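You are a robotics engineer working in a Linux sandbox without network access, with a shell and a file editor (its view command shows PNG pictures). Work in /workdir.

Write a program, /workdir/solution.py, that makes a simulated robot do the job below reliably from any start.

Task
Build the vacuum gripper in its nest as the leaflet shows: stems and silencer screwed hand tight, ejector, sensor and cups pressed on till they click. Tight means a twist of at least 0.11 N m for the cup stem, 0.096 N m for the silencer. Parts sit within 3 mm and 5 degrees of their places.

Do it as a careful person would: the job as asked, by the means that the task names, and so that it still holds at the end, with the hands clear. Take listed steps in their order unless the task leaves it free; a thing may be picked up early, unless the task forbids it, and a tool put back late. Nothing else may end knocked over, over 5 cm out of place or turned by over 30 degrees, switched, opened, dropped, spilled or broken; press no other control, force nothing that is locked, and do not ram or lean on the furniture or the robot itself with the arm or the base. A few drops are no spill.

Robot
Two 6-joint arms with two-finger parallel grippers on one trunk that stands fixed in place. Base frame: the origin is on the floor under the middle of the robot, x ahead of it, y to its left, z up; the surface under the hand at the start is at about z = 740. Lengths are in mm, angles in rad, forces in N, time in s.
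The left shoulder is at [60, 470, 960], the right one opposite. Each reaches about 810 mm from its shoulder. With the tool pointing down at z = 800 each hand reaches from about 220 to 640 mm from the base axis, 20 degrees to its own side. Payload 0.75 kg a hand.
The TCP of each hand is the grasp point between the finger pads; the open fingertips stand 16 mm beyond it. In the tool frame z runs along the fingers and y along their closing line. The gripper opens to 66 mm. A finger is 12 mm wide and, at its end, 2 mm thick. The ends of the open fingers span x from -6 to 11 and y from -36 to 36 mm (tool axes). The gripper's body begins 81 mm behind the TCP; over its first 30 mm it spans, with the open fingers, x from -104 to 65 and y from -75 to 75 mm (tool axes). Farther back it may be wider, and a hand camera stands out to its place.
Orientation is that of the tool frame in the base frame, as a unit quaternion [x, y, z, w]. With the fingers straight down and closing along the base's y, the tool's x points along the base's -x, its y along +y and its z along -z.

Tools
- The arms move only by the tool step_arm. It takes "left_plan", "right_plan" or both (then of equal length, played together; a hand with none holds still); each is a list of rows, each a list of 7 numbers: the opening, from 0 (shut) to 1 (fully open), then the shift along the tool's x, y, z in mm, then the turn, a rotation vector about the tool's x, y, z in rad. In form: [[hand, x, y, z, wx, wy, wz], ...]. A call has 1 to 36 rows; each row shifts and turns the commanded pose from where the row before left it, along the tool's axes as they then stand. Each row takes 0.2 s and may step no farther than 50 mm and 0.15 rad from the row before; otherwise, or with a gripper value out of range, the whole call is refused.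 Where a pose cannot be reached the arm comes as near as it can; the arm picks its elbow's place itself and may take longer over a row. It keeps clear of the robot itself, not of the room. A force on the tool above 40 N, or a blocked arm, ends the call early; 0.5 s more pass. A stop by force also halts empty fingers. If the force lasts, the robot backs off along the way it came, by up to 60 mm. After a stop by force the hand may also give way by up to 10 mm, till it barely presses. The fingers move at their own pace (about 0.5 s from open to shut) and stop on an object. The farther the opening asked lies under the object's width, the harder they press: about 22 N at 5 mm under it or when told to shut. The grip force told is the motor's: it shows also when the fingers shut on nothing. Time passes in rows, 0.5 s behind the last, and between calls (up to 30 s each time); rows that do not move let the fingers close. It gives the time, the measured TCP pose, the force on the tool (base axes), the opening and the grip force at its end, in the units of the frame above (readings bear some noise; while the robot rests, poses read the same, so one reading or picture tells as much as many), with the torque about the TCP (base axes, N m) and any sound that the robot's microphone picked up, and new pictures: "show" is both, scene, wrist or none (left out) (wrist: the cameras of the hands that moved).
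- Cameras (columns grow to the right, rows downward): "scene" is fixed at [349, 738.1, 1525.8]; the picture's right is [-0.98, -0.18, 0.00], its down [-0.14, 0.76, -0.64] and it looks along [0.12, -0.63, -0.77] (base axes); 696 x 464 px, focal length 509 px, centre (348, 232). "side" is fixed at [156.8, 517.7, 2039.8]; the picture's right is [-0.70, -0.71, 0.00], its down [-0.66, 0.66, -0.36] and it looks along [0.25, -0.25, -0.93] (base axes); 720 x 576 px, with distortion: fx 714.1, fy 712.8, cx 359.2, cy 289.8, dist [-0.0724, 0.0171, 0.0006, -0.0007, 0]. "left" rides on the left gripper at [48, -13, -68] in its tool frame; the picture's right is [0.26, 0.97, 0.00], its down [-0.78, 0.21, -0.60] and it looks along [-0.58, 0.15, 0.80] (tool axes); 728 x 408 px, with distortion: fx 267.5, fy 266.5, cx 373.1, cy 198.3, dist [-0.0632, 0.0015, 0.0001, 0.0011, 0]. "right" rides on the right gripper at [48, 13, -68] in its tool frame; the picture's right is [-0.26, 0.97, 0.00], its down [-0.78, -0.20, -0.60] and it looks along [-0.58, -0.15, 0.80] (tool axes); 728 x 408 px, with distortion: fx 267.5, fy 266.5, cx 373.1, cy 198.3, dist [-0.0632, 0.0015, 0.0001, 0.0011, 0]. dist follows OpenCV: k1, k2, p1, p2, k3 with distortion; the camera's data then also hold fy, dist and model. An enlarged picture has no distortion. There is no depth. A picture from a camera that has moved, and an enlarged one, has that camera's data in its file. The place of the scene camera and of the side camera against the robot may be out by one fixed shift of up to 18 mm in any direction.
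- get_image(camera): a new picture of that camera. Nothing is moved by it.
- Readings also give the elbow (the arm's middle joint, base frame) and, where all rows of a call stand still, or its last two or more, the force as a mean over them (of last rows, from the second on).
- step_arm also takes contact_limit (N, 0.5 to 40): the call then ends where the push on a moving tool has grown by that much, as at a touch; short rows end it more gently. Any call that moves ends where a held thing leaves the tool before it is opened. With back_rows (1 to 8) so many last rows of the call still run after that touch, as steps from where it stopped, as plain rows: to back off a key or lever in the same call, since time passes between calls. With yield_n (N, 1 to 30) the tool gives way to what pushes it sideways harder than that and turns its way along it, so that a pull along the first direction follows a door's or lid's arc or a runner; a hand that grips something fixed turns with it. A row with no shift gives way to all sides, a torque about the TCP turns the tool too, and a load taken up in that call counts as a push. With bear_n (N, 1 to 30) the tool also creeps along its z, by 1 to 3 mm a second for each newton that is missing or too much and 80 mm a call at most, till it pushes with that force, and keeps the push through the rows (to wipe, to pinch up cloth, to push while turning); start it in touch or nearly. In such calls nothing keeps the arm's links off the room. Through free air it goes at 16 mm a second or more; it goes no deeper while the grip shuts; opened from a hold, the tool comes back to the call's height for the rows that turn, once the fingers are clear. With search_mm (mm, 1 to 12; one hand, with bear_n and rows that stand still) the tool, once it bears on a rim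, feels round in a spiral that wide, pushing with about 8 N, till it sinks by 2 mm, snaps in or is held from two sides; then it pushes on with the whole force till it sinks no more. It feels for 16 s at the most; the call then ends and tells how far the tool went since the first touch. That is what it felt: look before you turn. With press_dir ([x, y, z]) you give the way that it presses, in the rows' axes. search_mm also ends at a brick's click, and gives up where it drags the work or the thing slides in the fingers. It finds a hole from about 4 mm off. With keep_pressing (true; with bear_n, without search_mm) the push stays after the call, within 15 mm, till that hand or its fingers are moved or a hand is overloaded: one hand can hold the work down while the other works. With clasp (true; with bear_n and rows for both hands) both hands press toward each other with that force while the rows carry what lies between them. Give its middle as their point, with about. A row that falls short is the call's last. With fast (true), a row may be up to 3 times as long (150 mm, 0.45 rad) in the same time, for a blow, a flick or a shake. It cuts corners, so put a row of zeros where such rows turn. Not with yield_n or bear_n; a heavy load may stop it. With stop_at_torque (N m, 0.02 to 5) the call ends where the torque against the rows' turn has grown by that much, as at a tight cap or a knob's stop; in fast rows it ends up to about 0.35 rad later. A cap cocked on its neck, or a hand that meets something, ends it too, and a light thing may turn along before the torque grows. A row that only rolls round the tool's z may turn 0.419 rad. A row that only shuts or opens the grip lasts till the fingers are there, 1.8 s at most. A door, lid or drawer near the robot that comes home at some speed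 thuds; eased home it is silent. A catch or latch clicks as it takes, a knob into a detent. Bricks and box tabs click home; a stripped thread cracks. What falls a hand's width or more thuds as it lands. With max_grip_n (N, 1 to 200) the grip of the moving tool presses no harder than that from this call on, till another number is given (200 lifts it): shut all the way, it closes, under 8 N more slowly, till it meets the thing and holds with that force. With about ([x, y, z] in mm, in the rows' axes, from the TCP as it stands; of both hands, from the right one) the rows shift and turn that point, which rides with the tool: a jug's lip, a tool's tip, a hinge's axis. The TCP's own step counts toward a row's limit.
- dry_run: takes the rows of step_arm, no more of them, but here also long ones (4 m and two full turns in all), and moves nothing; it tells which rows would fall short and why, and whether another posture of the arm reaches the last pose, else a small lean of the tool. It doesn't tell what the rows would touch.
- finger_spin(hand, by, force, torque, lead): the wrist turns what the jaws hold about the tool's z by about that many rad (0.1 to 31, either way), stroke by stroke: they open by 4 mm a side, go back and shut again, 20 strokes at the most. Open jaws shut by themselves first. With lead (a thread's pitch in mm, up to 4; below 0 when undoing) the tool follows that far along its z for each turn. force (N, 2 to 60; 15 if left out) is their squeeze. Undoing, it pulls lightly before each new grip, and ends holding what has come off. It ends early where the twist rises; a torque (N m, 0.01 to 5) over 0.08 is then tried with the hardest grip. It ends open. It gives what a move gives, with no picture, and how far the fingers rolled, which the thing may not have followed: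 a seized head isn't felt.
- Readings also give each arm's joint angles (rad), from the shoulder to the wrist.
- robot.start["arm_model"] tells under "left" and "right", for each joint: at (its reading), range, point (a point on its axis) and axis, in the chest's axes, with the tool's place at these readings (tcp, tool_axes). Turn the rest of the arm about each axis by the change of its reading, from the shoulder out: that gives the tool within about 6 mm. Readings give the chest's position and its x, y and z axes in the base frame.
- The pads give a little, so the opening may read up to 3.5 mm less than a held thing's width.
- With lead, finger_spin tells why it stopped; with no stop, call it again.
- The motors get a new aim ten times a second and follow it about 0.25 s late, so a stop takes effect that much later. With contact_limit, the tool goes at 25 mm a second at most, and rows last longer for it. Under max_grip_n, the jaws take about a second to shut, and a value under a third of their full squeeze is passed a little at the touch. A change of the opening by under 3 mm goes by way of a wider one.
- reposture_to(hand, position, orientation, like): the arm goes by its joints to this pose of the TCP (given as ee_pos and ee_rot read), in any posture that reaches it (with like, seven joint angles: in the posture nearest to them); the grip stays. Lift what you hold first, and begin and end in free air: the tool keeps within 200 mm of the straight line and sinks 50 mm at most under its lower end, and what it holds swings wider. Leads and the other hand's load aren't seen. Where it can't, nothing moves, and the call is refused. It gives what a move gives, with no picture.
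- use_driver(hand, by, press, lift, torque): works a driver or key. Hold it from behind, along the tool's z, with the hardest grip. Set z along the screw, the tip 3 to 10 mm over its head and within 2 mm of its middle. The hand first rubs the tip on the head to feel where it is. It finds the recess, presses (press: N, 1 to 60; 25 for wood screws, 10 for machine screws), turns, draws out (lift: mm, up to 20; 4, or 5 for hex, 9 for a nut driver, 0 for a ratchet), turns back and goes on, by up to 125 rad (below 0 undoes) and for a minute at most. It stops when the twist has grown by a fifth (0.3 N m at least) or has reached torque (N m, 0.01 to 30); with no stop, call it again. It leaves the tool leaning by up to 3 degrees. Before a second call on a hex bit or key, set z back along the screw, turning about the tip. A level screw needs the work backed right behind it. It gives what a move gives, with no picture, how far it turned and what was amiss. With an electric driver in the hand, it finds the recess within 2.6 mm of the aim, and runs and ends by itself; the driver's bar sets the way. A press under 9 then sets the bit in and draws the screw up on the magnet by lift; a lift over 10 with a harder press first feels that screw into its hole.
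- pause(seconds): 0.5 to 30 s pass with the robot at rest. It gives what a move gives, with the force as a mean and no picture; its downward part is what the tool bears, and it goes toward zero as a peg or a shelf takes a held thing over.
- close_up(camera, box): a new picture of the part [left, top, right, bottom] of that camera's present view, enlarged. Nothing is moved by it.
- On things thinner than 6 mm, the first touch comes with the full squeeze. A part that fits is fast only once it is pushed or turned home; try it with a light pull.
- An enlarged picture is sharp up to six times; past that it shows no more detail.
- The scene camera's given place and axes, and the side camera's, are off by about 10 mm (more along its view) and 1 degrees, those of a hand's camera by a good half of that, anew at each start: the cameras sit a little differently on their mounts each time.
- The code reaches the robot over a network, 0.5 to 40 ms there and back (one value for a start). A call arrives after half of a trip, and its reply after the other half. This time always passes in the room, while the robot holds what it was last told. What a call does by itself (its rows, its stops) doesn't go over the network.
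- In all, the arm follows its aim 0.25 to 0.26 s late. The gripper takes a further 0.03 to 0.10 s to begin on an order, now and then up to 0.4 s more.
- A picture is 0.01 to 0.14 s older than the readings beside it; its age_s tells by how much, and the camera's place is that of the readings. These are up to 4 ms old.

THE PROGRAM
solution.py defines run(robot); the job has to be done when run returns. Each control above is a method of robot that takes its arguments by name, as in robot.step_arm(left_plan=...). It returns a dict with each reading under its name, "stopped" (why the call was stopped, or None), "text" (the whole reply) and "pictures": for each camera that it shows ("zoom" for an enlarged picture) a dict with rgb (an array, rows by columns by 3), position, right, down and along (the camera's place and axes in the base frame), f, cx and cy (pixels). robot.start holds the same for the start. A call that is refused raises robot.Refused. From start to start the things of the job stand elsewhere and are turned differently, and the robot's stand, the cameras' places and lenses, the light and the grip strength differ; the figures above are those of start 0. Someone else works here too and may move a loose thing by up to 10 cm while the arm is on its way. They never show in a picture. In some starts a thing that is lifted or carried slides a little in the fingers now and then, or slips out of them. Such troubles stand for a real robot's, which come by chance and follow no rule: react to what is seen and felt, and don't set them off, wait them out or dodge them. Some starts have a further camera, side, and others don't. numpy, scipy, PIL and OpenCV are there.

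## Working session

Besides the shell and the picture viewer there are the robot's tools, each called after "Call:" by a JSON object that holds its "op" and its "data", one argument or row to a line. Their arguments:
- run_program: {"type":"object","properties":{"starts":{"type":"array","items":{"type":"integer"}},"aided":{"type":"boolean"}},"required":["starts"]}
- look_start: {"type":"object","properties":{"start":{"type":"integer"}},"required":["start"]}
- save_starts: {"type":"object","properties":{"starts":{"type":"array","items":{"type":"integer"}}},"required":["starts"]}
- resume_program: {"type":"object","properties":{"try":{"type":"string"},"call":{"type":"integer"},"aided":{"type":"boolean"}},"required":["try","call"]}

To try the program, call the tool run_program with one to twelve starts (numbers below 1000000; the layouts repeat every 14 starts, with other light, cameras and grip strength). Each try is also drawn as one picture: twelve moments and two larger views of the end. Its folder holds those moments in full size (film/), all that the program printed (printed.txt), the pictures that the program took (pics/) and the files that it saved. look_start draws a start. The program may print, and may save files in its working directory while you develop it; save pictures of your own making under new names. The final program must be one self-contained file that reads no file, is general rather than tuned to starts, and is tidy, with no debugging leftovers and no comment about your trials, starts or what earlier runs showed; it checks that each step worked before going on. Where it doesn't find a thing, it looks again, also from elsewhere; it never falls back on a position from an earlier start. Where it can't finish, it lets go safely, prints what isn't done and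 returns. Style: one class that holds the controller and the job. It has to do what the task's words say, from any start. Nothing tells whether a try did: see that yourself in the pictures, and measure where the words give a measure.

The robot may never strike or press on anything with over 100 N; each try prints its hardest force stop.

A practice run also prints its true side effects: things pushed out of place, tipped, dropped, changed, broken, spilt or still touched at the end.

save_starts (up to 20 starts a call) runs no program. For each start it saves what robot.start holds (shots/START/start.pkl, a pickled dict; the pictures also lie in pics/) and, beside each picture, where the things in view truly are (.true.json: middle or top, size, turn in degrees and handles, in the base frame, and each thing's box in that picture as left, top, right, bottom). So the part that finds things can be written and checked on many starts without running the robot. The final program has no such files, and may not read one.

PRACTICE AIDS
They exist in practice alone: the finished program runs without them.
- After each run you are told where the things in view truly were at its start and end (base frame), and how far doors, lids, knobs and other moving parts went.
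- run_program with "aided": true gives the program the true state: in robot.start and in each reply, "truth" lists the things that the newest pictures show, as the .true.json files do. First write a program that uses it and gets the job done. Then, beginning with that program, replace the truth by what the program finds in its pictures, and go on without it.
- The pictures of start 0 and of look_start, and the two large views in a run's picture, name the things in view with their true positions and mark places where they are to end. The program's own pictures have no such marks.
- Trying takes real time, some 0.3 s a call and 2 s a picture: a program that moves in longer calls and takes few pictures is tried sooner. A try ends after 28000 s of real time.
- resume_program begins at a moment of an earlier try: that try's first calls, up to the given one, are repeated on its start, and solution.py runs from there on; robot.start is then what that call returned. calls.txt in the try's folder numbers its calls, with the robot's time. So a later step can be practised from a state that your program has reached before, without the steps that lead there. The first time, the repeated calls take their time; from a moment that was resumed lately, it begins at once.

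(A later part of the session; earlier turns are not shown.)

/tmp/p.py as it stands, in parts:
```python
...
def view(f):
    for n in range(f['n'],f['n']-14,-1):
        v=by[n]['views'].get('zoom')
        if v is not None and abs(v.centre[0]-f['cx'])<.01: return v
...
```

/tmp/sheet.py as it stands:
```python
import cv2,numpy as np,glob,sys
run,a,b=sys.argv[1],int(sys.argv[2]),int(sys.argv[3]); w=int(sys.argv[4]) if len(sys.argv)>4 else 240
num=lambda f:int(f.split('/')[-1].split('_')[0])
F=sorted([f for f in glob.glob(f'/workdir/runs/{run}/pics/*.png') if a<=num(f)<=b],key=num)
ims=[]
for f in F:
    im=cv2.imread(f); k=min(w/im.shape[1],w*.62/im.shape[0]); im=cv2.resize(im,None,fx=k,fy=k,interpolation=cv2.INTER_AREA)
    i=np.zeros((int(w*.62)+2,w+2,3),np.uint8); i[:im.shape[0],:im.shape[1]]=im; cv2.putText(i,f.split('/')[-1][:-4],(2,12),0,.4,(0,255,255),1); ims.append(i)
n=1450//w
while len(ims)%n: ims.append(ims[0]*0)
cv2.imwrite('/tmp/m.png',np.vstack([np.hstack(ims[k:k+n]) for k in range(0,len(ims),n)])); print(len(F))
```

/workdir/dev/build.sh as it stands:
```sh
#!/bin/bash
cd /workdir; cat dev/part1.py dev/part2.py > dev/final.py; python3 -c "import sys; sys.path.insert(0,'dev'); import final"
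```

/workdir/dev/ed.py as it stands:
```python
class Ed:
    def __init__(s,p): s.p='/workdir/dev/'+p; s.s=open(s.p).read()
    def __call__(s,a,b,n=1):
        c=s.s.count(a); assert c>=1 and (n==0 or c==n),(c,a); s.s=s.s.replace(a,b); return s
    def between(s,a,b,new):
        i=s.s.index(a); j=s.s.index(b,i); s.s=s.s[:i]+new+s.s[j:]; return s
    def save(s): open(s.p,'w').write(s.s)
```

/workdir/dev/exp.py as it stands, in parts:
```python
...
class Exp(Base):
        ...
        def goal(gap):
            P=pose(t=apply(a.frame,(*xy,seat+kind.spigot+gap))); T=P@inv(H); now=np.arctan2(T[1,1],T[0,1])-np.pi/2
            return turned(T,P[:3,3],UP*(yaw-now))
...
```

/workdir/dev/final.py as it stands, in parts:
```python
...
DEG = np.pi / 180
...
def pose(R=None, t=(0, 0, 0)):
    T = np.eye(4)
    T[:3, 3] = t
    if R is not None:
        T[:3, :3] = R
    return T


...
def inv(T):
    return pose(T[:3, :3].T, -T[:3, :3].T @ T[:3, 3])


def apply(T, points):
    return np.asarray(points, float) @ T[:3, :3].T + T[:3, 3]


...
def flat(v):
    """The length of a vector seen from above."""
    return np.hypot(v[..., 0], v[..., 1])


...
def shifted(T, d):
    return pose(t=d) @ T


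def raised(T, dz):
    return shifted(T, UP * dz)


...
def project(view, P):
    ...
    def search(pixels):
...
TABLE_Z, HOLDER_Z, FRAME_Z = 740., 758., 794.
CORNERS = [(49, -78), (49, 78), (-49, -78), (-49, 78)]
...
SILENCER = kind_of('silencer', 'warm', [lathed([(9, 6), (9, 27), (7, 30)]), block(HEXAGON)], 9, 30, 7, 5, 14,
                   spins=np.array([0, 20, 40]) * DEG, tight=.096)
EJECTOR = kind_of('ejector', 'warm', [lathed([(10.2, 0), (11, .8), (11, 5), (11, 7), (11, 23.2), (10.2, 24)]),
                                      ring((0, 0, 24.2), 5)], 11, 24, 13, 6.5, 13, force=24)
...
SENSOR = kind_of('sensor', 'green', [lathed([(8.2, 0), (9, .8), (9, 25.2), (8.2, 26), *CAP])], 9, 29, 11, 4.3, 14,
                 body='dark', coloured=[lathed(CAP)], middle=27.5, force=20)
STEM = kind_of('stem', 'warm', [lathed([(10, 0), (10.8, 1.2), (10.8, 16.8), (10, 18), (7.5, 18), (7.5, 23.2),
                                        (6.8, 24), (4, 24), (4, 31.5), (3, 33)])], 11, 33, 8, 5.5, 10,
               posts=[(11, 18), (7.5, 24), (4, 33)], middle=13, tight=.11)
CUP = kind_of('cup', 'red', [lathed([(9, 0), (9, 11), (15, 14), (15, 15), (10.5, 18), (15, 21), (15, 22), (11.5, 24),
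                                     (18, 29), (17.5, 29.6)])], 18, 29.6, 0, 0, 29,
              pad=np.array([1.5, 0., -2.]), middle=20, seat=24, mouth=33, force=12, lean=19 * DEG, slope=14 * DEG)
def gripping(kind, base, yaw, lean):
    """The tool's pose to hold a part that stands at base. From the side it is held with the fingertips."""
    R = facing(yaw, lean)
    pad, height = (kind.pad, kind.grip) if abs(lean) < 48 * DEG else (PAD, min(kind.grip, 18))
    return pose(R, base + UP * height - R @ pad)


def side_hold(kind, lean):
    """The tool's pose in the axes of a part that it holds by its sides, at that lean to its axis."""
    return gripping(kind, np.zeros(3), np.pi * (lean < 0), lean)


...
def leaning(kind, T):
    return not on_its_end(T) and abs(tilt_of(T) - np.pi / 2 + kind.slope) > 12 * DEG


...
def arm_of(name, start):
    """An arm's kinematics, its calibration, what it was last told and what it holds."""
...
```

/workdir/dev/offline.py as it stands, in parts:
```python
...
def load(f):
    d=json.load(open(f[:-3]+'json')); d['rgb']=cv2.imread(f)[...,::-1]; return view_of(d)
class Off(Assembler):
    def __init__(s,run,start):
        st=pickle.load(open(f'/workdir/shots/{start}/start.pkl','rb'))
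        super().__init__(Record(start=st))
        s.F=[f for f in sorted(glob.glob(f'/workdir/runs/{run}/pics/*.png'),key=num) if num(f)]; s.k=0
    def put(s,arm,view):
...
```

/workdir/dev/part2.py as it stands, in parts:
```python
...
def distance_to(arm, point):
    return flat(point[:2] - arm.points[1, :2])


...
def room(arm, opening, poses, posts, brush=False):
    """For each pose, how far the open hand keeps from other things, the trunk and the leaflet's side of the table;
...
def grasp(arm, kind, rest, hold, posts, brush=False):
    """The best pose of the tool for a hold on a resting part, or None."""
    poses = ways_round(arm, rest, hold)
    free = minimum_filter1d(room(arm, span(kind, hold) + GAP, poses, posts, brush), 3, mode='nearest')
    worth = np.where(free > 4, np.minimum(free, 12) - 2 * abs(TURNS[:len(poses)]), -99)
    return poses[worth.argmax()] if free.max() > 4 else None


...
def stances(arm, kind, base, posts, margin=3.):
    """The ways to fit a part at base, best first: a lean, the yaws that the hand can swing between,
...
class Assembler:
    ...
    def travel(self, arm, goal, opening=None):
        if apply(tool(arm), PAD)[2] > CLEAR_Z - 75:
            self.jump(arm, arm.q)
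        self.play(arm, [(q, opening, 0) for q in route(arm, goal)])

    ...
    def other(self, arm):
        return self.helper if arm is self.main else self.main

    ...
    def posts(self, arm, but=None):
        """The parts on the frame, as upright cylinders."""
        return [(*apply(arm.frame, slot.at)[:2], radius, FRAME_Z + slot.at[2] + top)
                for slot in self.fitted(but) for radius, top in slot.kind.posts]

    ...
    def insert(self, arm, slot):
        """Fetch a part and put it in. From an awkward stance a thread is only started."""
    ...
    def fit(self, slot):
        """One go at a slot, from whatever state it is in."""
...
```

View /workdir/runs/050_start49/film.png

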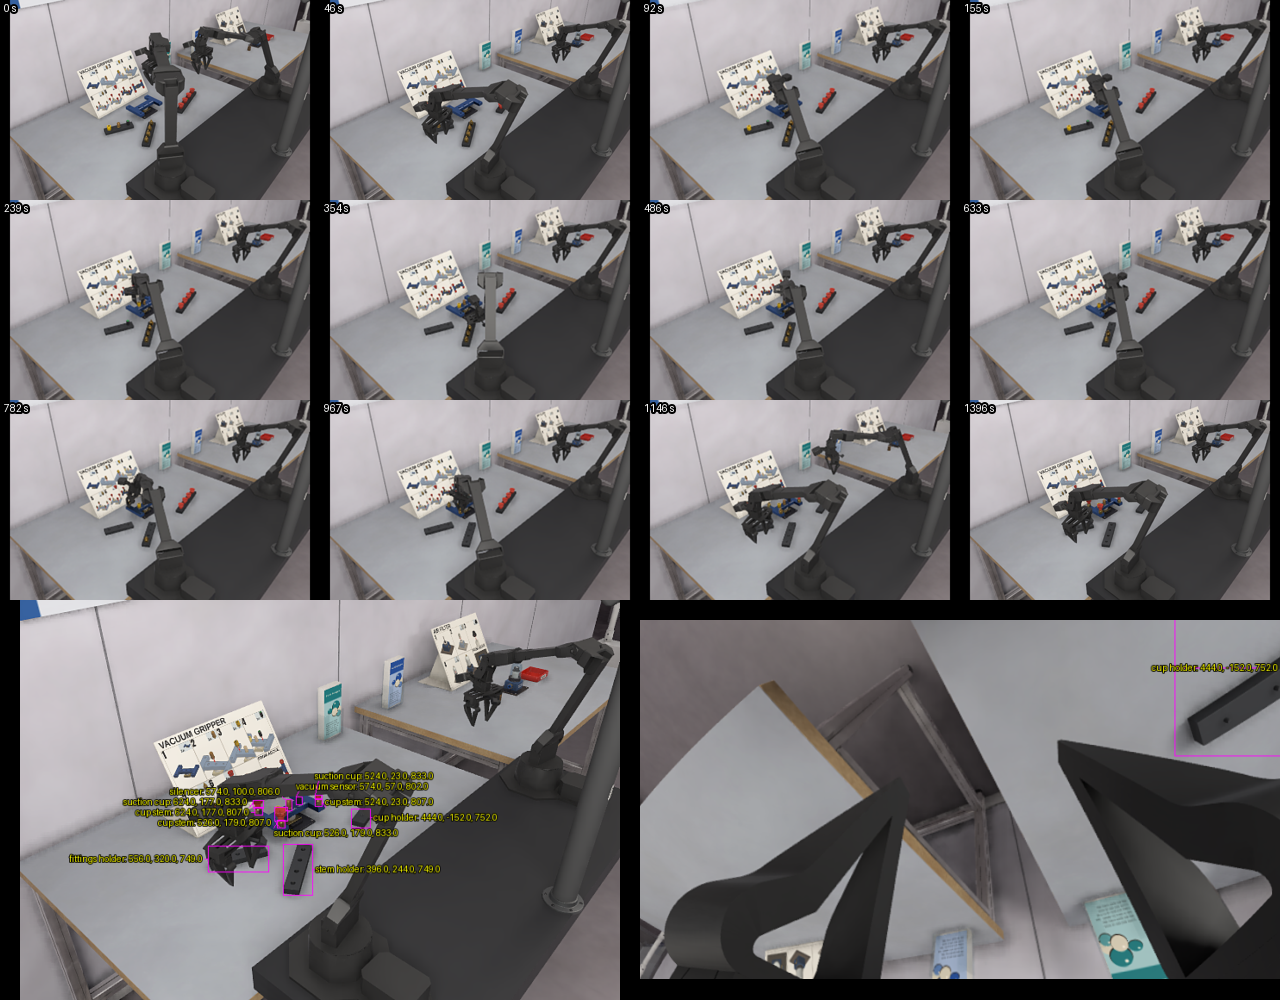

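```bash
cd /workdir; python3 /tmp/sheet.py 050_start49 45 150 180
```

```text
13
```

View /tmp/m.png

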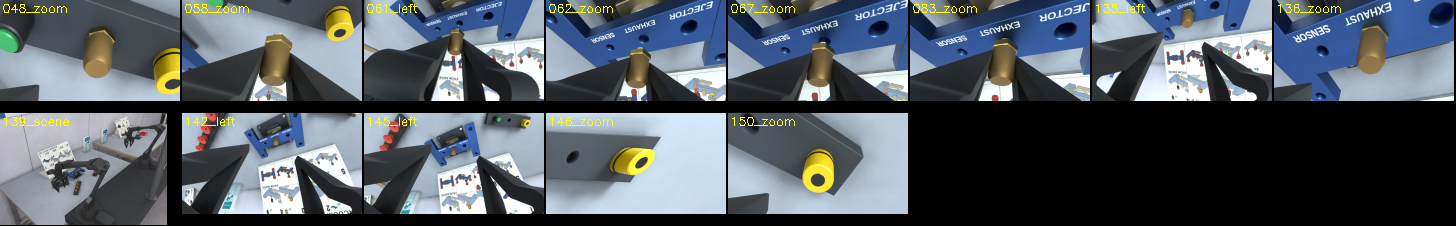

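```bash
cd /workdir; python3 /tmp/sheet.py 050_start49 230 2000 144
```

```text
126
```

View /tmp/m.png

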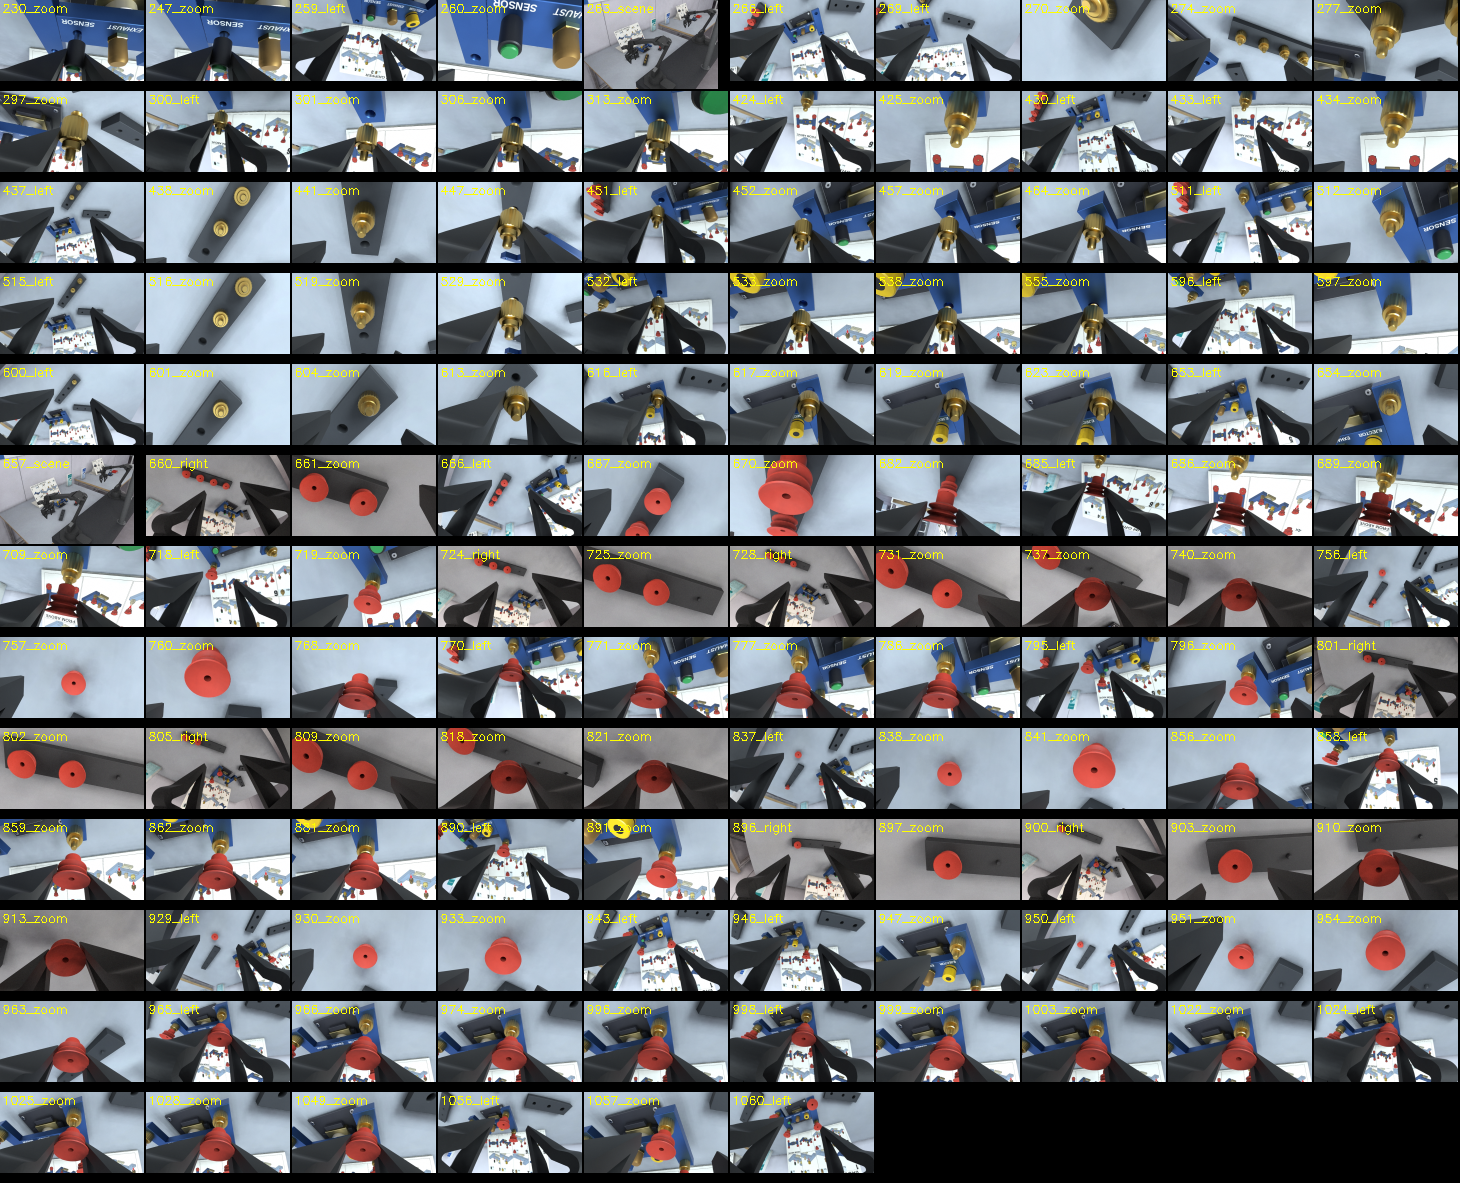

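```bash
cd /workdir; cat > /tmp/pick.py <<'E'
import cv2,numpy as np,glob,sys
run,w=sys.argv[1],int(sys.argv[2]); want=[int(x) for x in sys.argv[3:]]
num=lambda f:int(f.split('/')[-1].split('_')[0])
F=sorted([f for f in glob.glob(f'/workdir/runs/{run}/pics/*.png') if num(f) in want],key=num)
ims=[]
for f in F:
    im=cv2.imread(f); k=min(w/im.shape[1],w*.62/im.shape[0]); im=cv2.resize(im,None,fx=k,fy=k,interpolation=cv2.INTER_AREA)
    i=np.zeros((int(w*.62)+2,w+2,3),np.uint8); i[:im.shape[0],:im.shape[1]]=im; cv2.putText(i,f.split('/')[-1][:-4],(2,12),0,.4,(0,255,255),1); ims.append(i)
n=1450//w
while len(ims)%n: ims.append(ims[0]*0)
cv2.imwrite('/tmp/m.png',np.vstack([np.hstack(ims[k:k+n]) for k in range(0,len(ims),n)])); print(len(F))
E
python3 /tmp/pick.py 050_start49 360 424 425 433 434 929 933 950 954 966 974 996 999 1003 1022 1028 1049; ls runs/050_start49/pics | head -8; cat runs/050_start49/pics/425_zoom.json
```

```text
16
000_left.json
000_left.png
000_right.json
000_right.png
000_scene.json
000_scene.png
000_side.json
000_side.png
{"position": [544.8, 58.0, 875.4], "right": [0.3756, 0.9161, -0.14], "down": [0.1927, 0.0706, 0.9787], "along": [0.9065, -0.3946, -0.15], "f": 665.9, "cx": 383.9, "cy": 522.0, "age_s": 0.021}
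```

View /tmp/m.png

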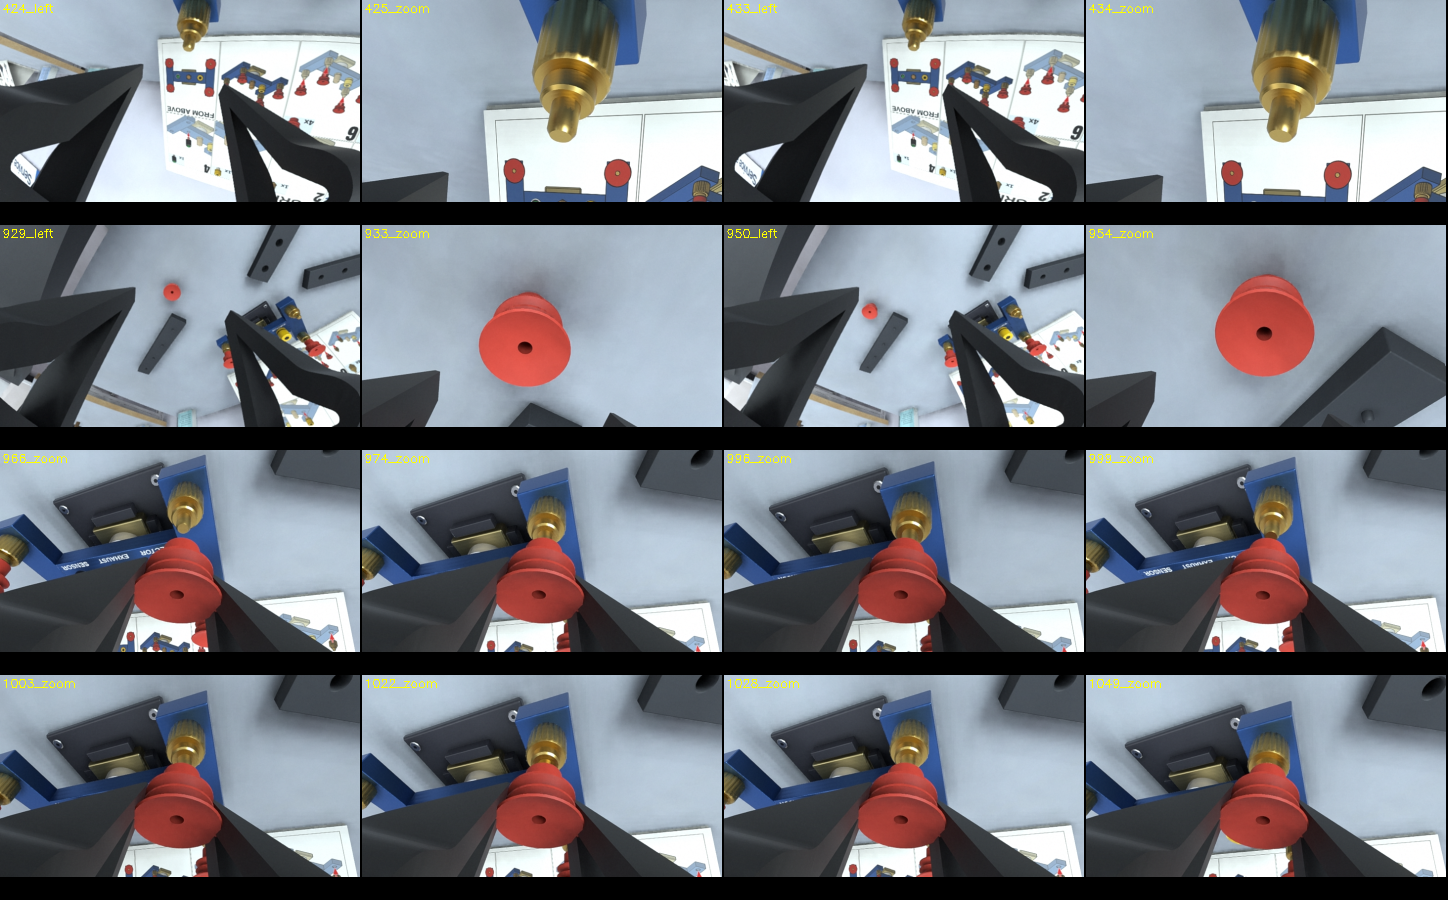

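```bash
cd /workdir; cat > /tmp/cups.py <<'E'
import cv2,numpy as np,glob,sys
num=lambda f:int(f.split('/')[-1].split('_')[0])
for run in sys.argv[1:]:
    F=sorted(glob.glob(f'/workdir/runs/{run}/pics/*.png'),key=num)
    sc=[num(f) for f in F if 'scene' in f]
    print(run,'scenes',sc,'last',num(F[-1]))
E
python3 /tmp/cups.py 050_start30 050_start33 050_start50; python3 /tmp/sheet.py 050_start50 560 2000 130
```

```text
050_start30 scenes [0, 3, 41, 137, 186, 232, 556] last 935
050_start33 scenes [0, 3, 40, 119, 179, 238, 534, 798] last 938
050_start50 scenes [0, 3, 40, 137, 194, 244, 559, 814] last 993
95
```

View /tmp/m.png

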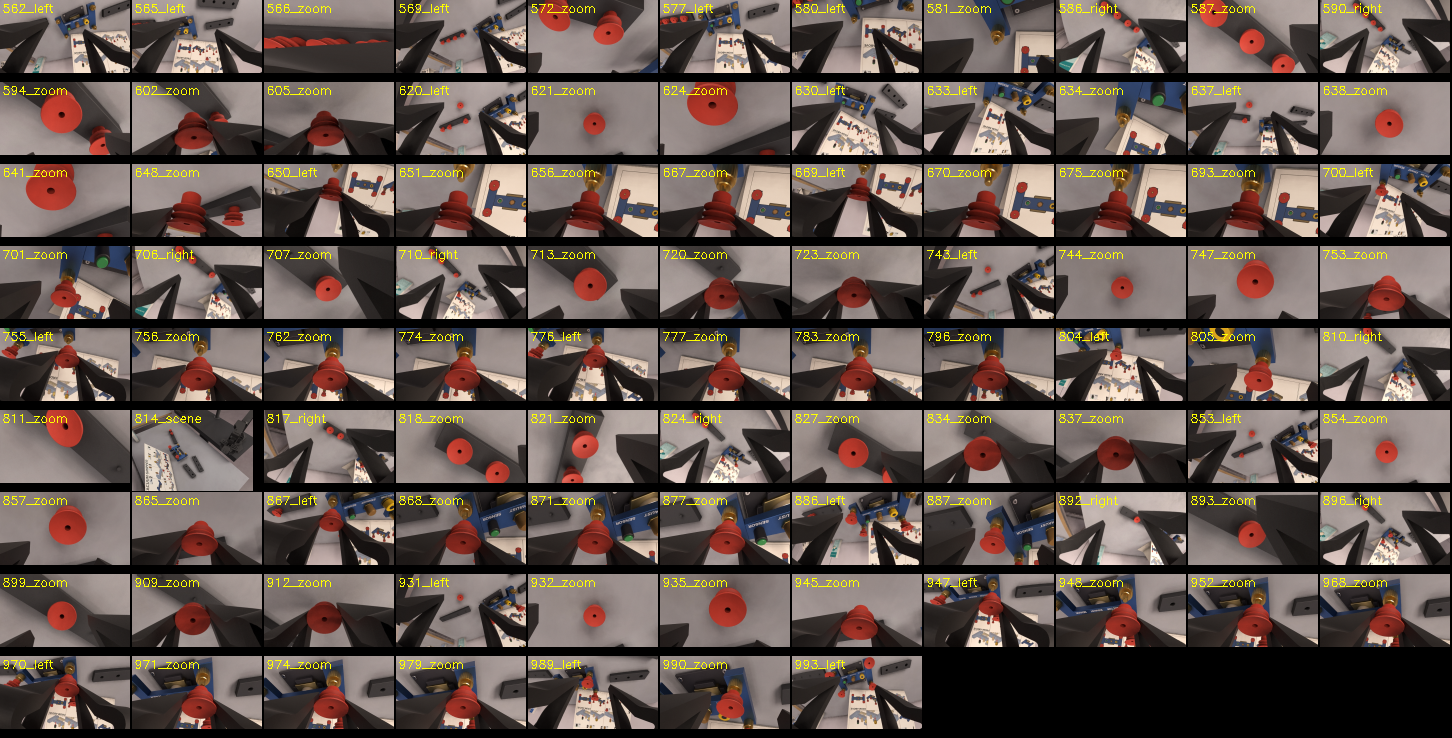

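```bash
cd /workdir; python3 /tmp/sheet.py 050_start30 557 2000 120; cp /tmp/m.png /tmp/m1.png; python3 /tmp/sheet.py 050_start33 535 2000 120; python3 -c "
import cv2,numpy as np
a,b=cv2.imread('/tmp/m1.png'),cv2.imread('/tmp/m.png'); cv2.imwrite('/tmp/m.png',np.vstack([a,a[:10]*0+255,b]))"
python3 - <<'E'
import re,glob
import numpy as np
R=[]
for f in glob.glob('/workdir/runs/049_start*/dev.txt'):
    for l in open(f):
        m=re.search(r' identify (\w+) (\w+) \[.*?\] (.*?) (silencer|stem|ejector|sensor|cup) (\d\.\d\d) \[(.*?)\] tilt (\d+) head \S+ \[(\d+), (-?\d+), (\d+)\] y\S+ t(\d+)',l)
        if not m or m[2]!=m[4] or float(m[5])<.62: continue
        c=re.search(m[4][:4].strip()+r':(\d\.\d\d)/(\d\.\d\d)/(\d+)',m[3])
        p=np.array(m[6].split(),float); t=np.array([m[8],m[9],m[10]],float)
        R.append((m[4],int(c[3]),float(m[5]),round(float(np.linalg.norm(p-t))),abs(int(m[7])-int(m[11]))))
for k in ('silencer','ejector','sensor','stem','cup'):
    L=sorted([r[1:] for r in R if r[0]==k]); print(k,len(L),L[:9],'median',L[len(L)//2][0])
E
```

```text
72
85
silencer 15 [(128, 0.63, 279, 180), (168, 0.62, 170, 158), (199, 0.68, 188, 180), (219, 0.74, 188, 180), (245, 0.69, 3, 0), (259, 0.63, 2, 0), (260, 0.68, 17, 1), (260, 0.71, 16, 0), (267, 0.65, 4, 1)] median 260
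ejector 13 [(308, 0.7, 15, 0), (347, 0.62, 19, 0), (351, 0.66, 16, 0), (369, 0.71, 25, 0), (377, 0.72, 14, 0), (422, 0.87, 20, 0), (425, 0.88, 15, 0), (426, 0.87, 19, 0), (432, 0.78, 17, 1)] median 425
sensor 20 [(183, 0.66, 325, 4), (232, 0.65, 17, 0), (262, 0.66, 19, 0), (263, 0.67, 21, 1), (265, 0.64, 20, 0), (270, 0.67, 16, 0), (273, 0.69, 24, 1), (278, 0.69, 14, 0), (279, 0.67, 8, 1)] median 285
stem 80 [(39, 0.67, 26, 148), (268, 0.63, 196, 90), (298, 0.63, 6, 0), (299, 0.63, 9, 0), (306, 0.64, 8, 2), (310, 0.66, 4, 0), (313, 0.66, 7, 0), (316, 0.64, 6, 0), (329, 0.62, 6, 0)] median 383
cup 49 [(51, 0.86, 27, 67), (226, 0.79, 4, 0), (233, 0.86, 16, 0), (240, 0.65, 5, 0), (298, 0.71, 21, 0), (302, 0.73, 23, 0), (307, 0.76, 7, 0), (309, 0.73, 13, 0), (314, 0.74, 14, 0)] median 368
```

View /tmp/m.png

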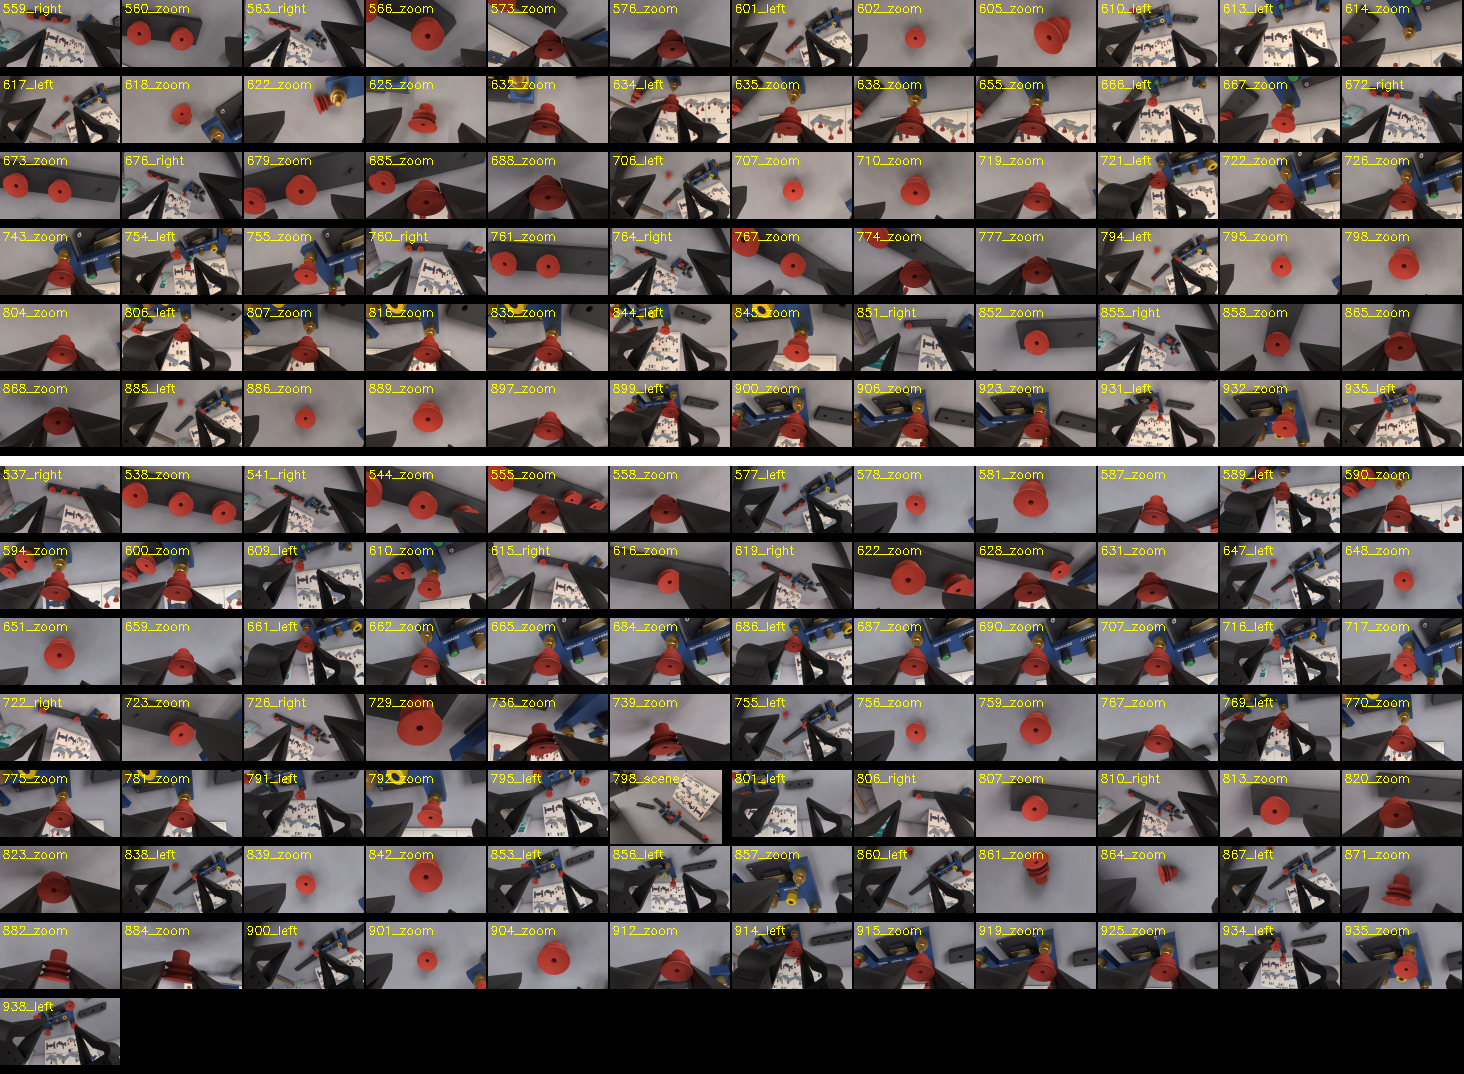

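```bash
cd /workdir/dev; cp part1.py part1_v50.py; cp part2.py part2_v50.py; PYTHONPATH=. python3 - <<'E'
from ed import Ed
e=Ed('part2.py')
e('''def picks(arm, part):''','''def poised(arm, goal, posts):
    """A pose above a grasp. A leaning hand also stands back, if there is room, to have the part well in view."""
    above, ahead = raised(goal, 45), goal[:3, 2] * (1, 1, 0) * (goal[2, 0] < 0)
    poses = [shifted(above, -mm * ahead) for mm in (45, 30, 15)]
    return next((T for T, free in zip(poses, room(arm, 56, poses, posts)) if free > 0), above)


def picks(arm, part):''')
e("        self.travel(arm, raised(goal, 45), 56)\n","        self.travel(arm, poised(arm, goal, part.posts), 56)\n")
e("        goal = raised(gripping(slot.kind, seat, way.yaw, way.lean), 45)\n","        goal = poised(arm, gripping(slot.kind, seat, way.yaw, way.lean), self.posts(arm))\n")
e("""            if (fit.score < .62 or leaning(kind, fit.rest)) and any(f.kind is kind and f.score > .46 for f in fits):
""","""            doubtful = fit.score < .62 or fit.count < 150 or leaning(kind, fit.rest)
            if doubtful and any(other.kind is kind and other.score > .46 for other in fits):
""")
e.save()
E
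cd ..; bash dev/build.sh; python3 /tmp/lint.py; awk 'length>120' dev/final.py; grep -n "def clearance" -A10 dev/part1.py; sed -n 400,416p dev/part1.py
cat > /tmp/po.py <<'E'
import sys,pickle; sys.path.insert(0,'/workdir/dev')
from final import *
st=pickle.load(open('/workdir/shots/0/start.pkl','rb'))
a=arm_of('left',st)
def px(T,P): return project(a.lens,apply(inv(T@a.mount),P)).round().astype(int).tolist()
for c in [(524,150),(574,150),(574,100),(524,200)]:
    a.frame=pose(t=(*c,FRAME_Z)); posts=[]
    order=[(SILENCER,(0,0)),(EJECTOR,(0,43)),(SENSOR,(0,-43))]+[(STEM,xy) for xy in sorted(CORNERS,key=lambda xy:-distance_to(a,apply(a.frame,(*xy,0))))]
    print(c)
    for k,xy in order:
        seat=apply(a.frame,(*xy,k.seat)); w=stances(a,k,seat,posts)[0]
        posts+=[(*seat[:2],r,seat[2]+t) for r,t in k.posts]
        g=gripping(k,seat,w.yaw,w.lean); P=poised(a,g,posts)
        print('  ',k.name,round(w.lean/DEG),'back %.0f'%flat(P[:3,3]-g[:3,3]),px(raised(g,45),seat),'->',px(P,seat),'room %.0f'%room(a,56,[P],posts)[0])
for spot in [(380,0),(360,-40),(340,60),(420,40)]:
    for lean in (20,30,45,55):
        rest=pose(t=(*spot,TABLE_Z)); g=grasp(a,CUP,rest,side_hold(CUP,lean*DEG),[])
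        if g is not None: P=poised(a,g,[]); print(spot,lean,'back %.0f'%flat(P[:3,3]-g[:3,3]),px(raised(g,45),rest[:3,3]),'->',px(P,rest[:3,3]))
E
python3 /tmp/po.py
```

```text
undefined set()
unused {'__init__', '_'}
self? set()
fields never read {'dark', 'red', 'blue', 'warm', 'green', 'white'}
1650
577:def clearance(P, posts):
578-    """How far points keep from upright cylinders (x, y, radius, top), up to 15 mm."""
579-    x, y, radius, top = np.reshape(posts, (-1, 4)).T
580-    P = P[P[:, 2] < top.max(initial=0) + 15]
581-    return np.maximum(np.hypot(P[:, :1] - x, P[:, 1:2] - y) - radius, P[:, 2:] - top).min(initial=15)
582-
583-
584-# ---------------------------------------------------------------- an arm
585-# q are joint readings. read() is the tool's pose as the robot reckons it, tool() where it truly is.
586-
587-JOINTS = [0, 1, 3, 4, 5, 6]
            pixels = min(reach * scale, 60)
            while pixels > 1.5 * near:
                draw(pixels, colour)
                pixels *= .6
            draw(1.5 * near, colour)
            draw(1.5 * near)
        else:
            for pixels in (scale, .6 * scale, .4 * scale):
                search(max(pixels, 2.))
        good, rim = draw(near if colour else near / 2)
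    except LookupError:
        return fit
    fit.count, fit.score, fit.share = int(good.sum()), good.mean(), good[rim].sum() / max(rim.sum(), 1)
    return fit


def best_of(fits):
(524, 150)
   silencer 0 back 0 [375, 110] -> [375, 110] room 15
   ejector 0 back 0 [375, 111] -> [375, 111] room 15
   sensor 10 back 8 [380, 91] -> [376, 105] room 15
   stem 30 back 23 [392, 59] -> [379, 95] room 15
   stem 5 back 4 [378, 104] -> [375, 111] room 15
   stem 0 back 0 [375, 113] -> [375, 113] room 15
   stem 0 back 0 [375, 113] -> [375, 113] room 15
(574, 150)
   silencer 15 back 12 [383, 82] -> [377, 102] room 15
   ejector 10 back 8 [380, 92] -> [376, 106] room 15
   sensor 25 back 19 [389, 62] -> [379, 94] room 15
   stem 35 back 26 [395, 49] -> [380, 90] room 15
   stem 15 back 12 [383, 86] -> [377, 106] room 15
   stem 15 back 12 [383, 86] -> [377, 106] room 15
   stem 0 back 0 [375, 113] -> [375, 113] room 15
(574, 100)
   silencer 25 back 19 [389, 62] -> [379, 94] room 15
   ejector 15 back 12 [383, 83] -> [377, 103] room 15
   sensor 35 back 26 [396, 43] -> [381, 84] room 15
   stem 45 back 32 [402, 32] -> [384, 77] room 15
   stem 25 back 19 [389, 68] -> [378, 100] room 15
   stem 25 back 19 [389, 68] -> [378, 100] room 15
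   stem 0 back 0 [375, 113] -> [375, 113] room 15
(524, 200)
   silencer 0 back 0 [375, 110] -> [375, 110] room 15
   ejector 0 back 0 [375, 111] -> [375, 111] room 15
   sensor 5 back 4 [378, 101] -> [376, 108] room 15
   stem 20 back 15 [386, 77] -> [377, 103] room 15
   stem 0 back 0 [375, 113] -> [375, 113] room 15
   stem 0 back 0 [375, 113] -> [375, 113] room 15
   stem 0 back 0 [375, 113] -> [375, 113] room 15
(380, 0) 20 back 15 [388, 64] -> [380, 91]
(380, 0) 30 back 22 [397, 38] -> [383, 78]
(380, 0) 45 back 32 [412, -3] -> [390, 52]
(380, 0) 55 back 37 [414, -6] -> [391, 46]
(360, -40) 20 back 15 [388, 64] -> [380, 91]
(360, -40) 30 back 23 [397, 38] -> [383, 78]
(360, -40) 45 back 32 [412, -3] -> [390, 52]
(360, -40) 55 back 37 [414, -6] -> [391, 46]
(340, 60) 20 back 15 [388, 64] -> [380, 91]
(340, 60) 30 back 23 [397, 38] -> [383, 78]
(340, 60) 45 back 32 [412, -3] -> [390, 52]
(340, 60) 55 back 37 [414, -6] -> [391, 46]
(420, 40) 20 back 15 [388, 64] -> [380, 91]
(420, 40) 30 back 22 [397, 38] -> [383, 78]
(420, 40) 45 back 32 [412, -3] -> [390, 52]
(420, 40) 55 back 37 [414, -6] -> [391, 46]
```

```bash
cd /workdir; cp dev/final.py dev/frozen_3.py; cp dev/frozen_3.py solution.py; md5sum solution.py; diff dev/frozen_2.py solution.py
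```

```text
4903c4a52ea7c6733f3b8112a8f2f652  solution.py
868a869,875
> def poised(arm, goal, posts):
>     """A pose above a grasp. A leaning hand also stands back, if there is room, to have the part well in view."""
>     above, ahead = raised(goal, 45), goal[:3, 2] * (1, 1, 0) * (goal[2, 0] < 0)
>     poses = [shifted(above, -mm * ahead) for mm in (45, 30, 15)]
>     return next((T for T, free in zip(poses, room(arm, 56, poses, posts)) if free > 0), above)
> 
> 
1284c1291,1292
<             if (fit.score < .62 or leaning(kind, fit.rest)) and any(f.kind is kind and f.score > .46 for f in fits):
---
>             doubtful = fit.score < .62 or fit.count < 150 or leaning(kind, fit.rest)
>             if doubtful and any(other.kind is kind and other.score > .46 for other in fits):
1338c1346
<         self.travel(arm, raised(goal, 45), 56)
---
>         self.travel(arm, poised(arm, goal, part.posts), 56)
1547c1555
<         goal = raised(gripping(slot.kind, seat, way.yaw, way.lean), 45)
---
>         goal = poised(arm, gripping(slot.kind, seat, way.yaw, way.lean), self.posts(arm))
```

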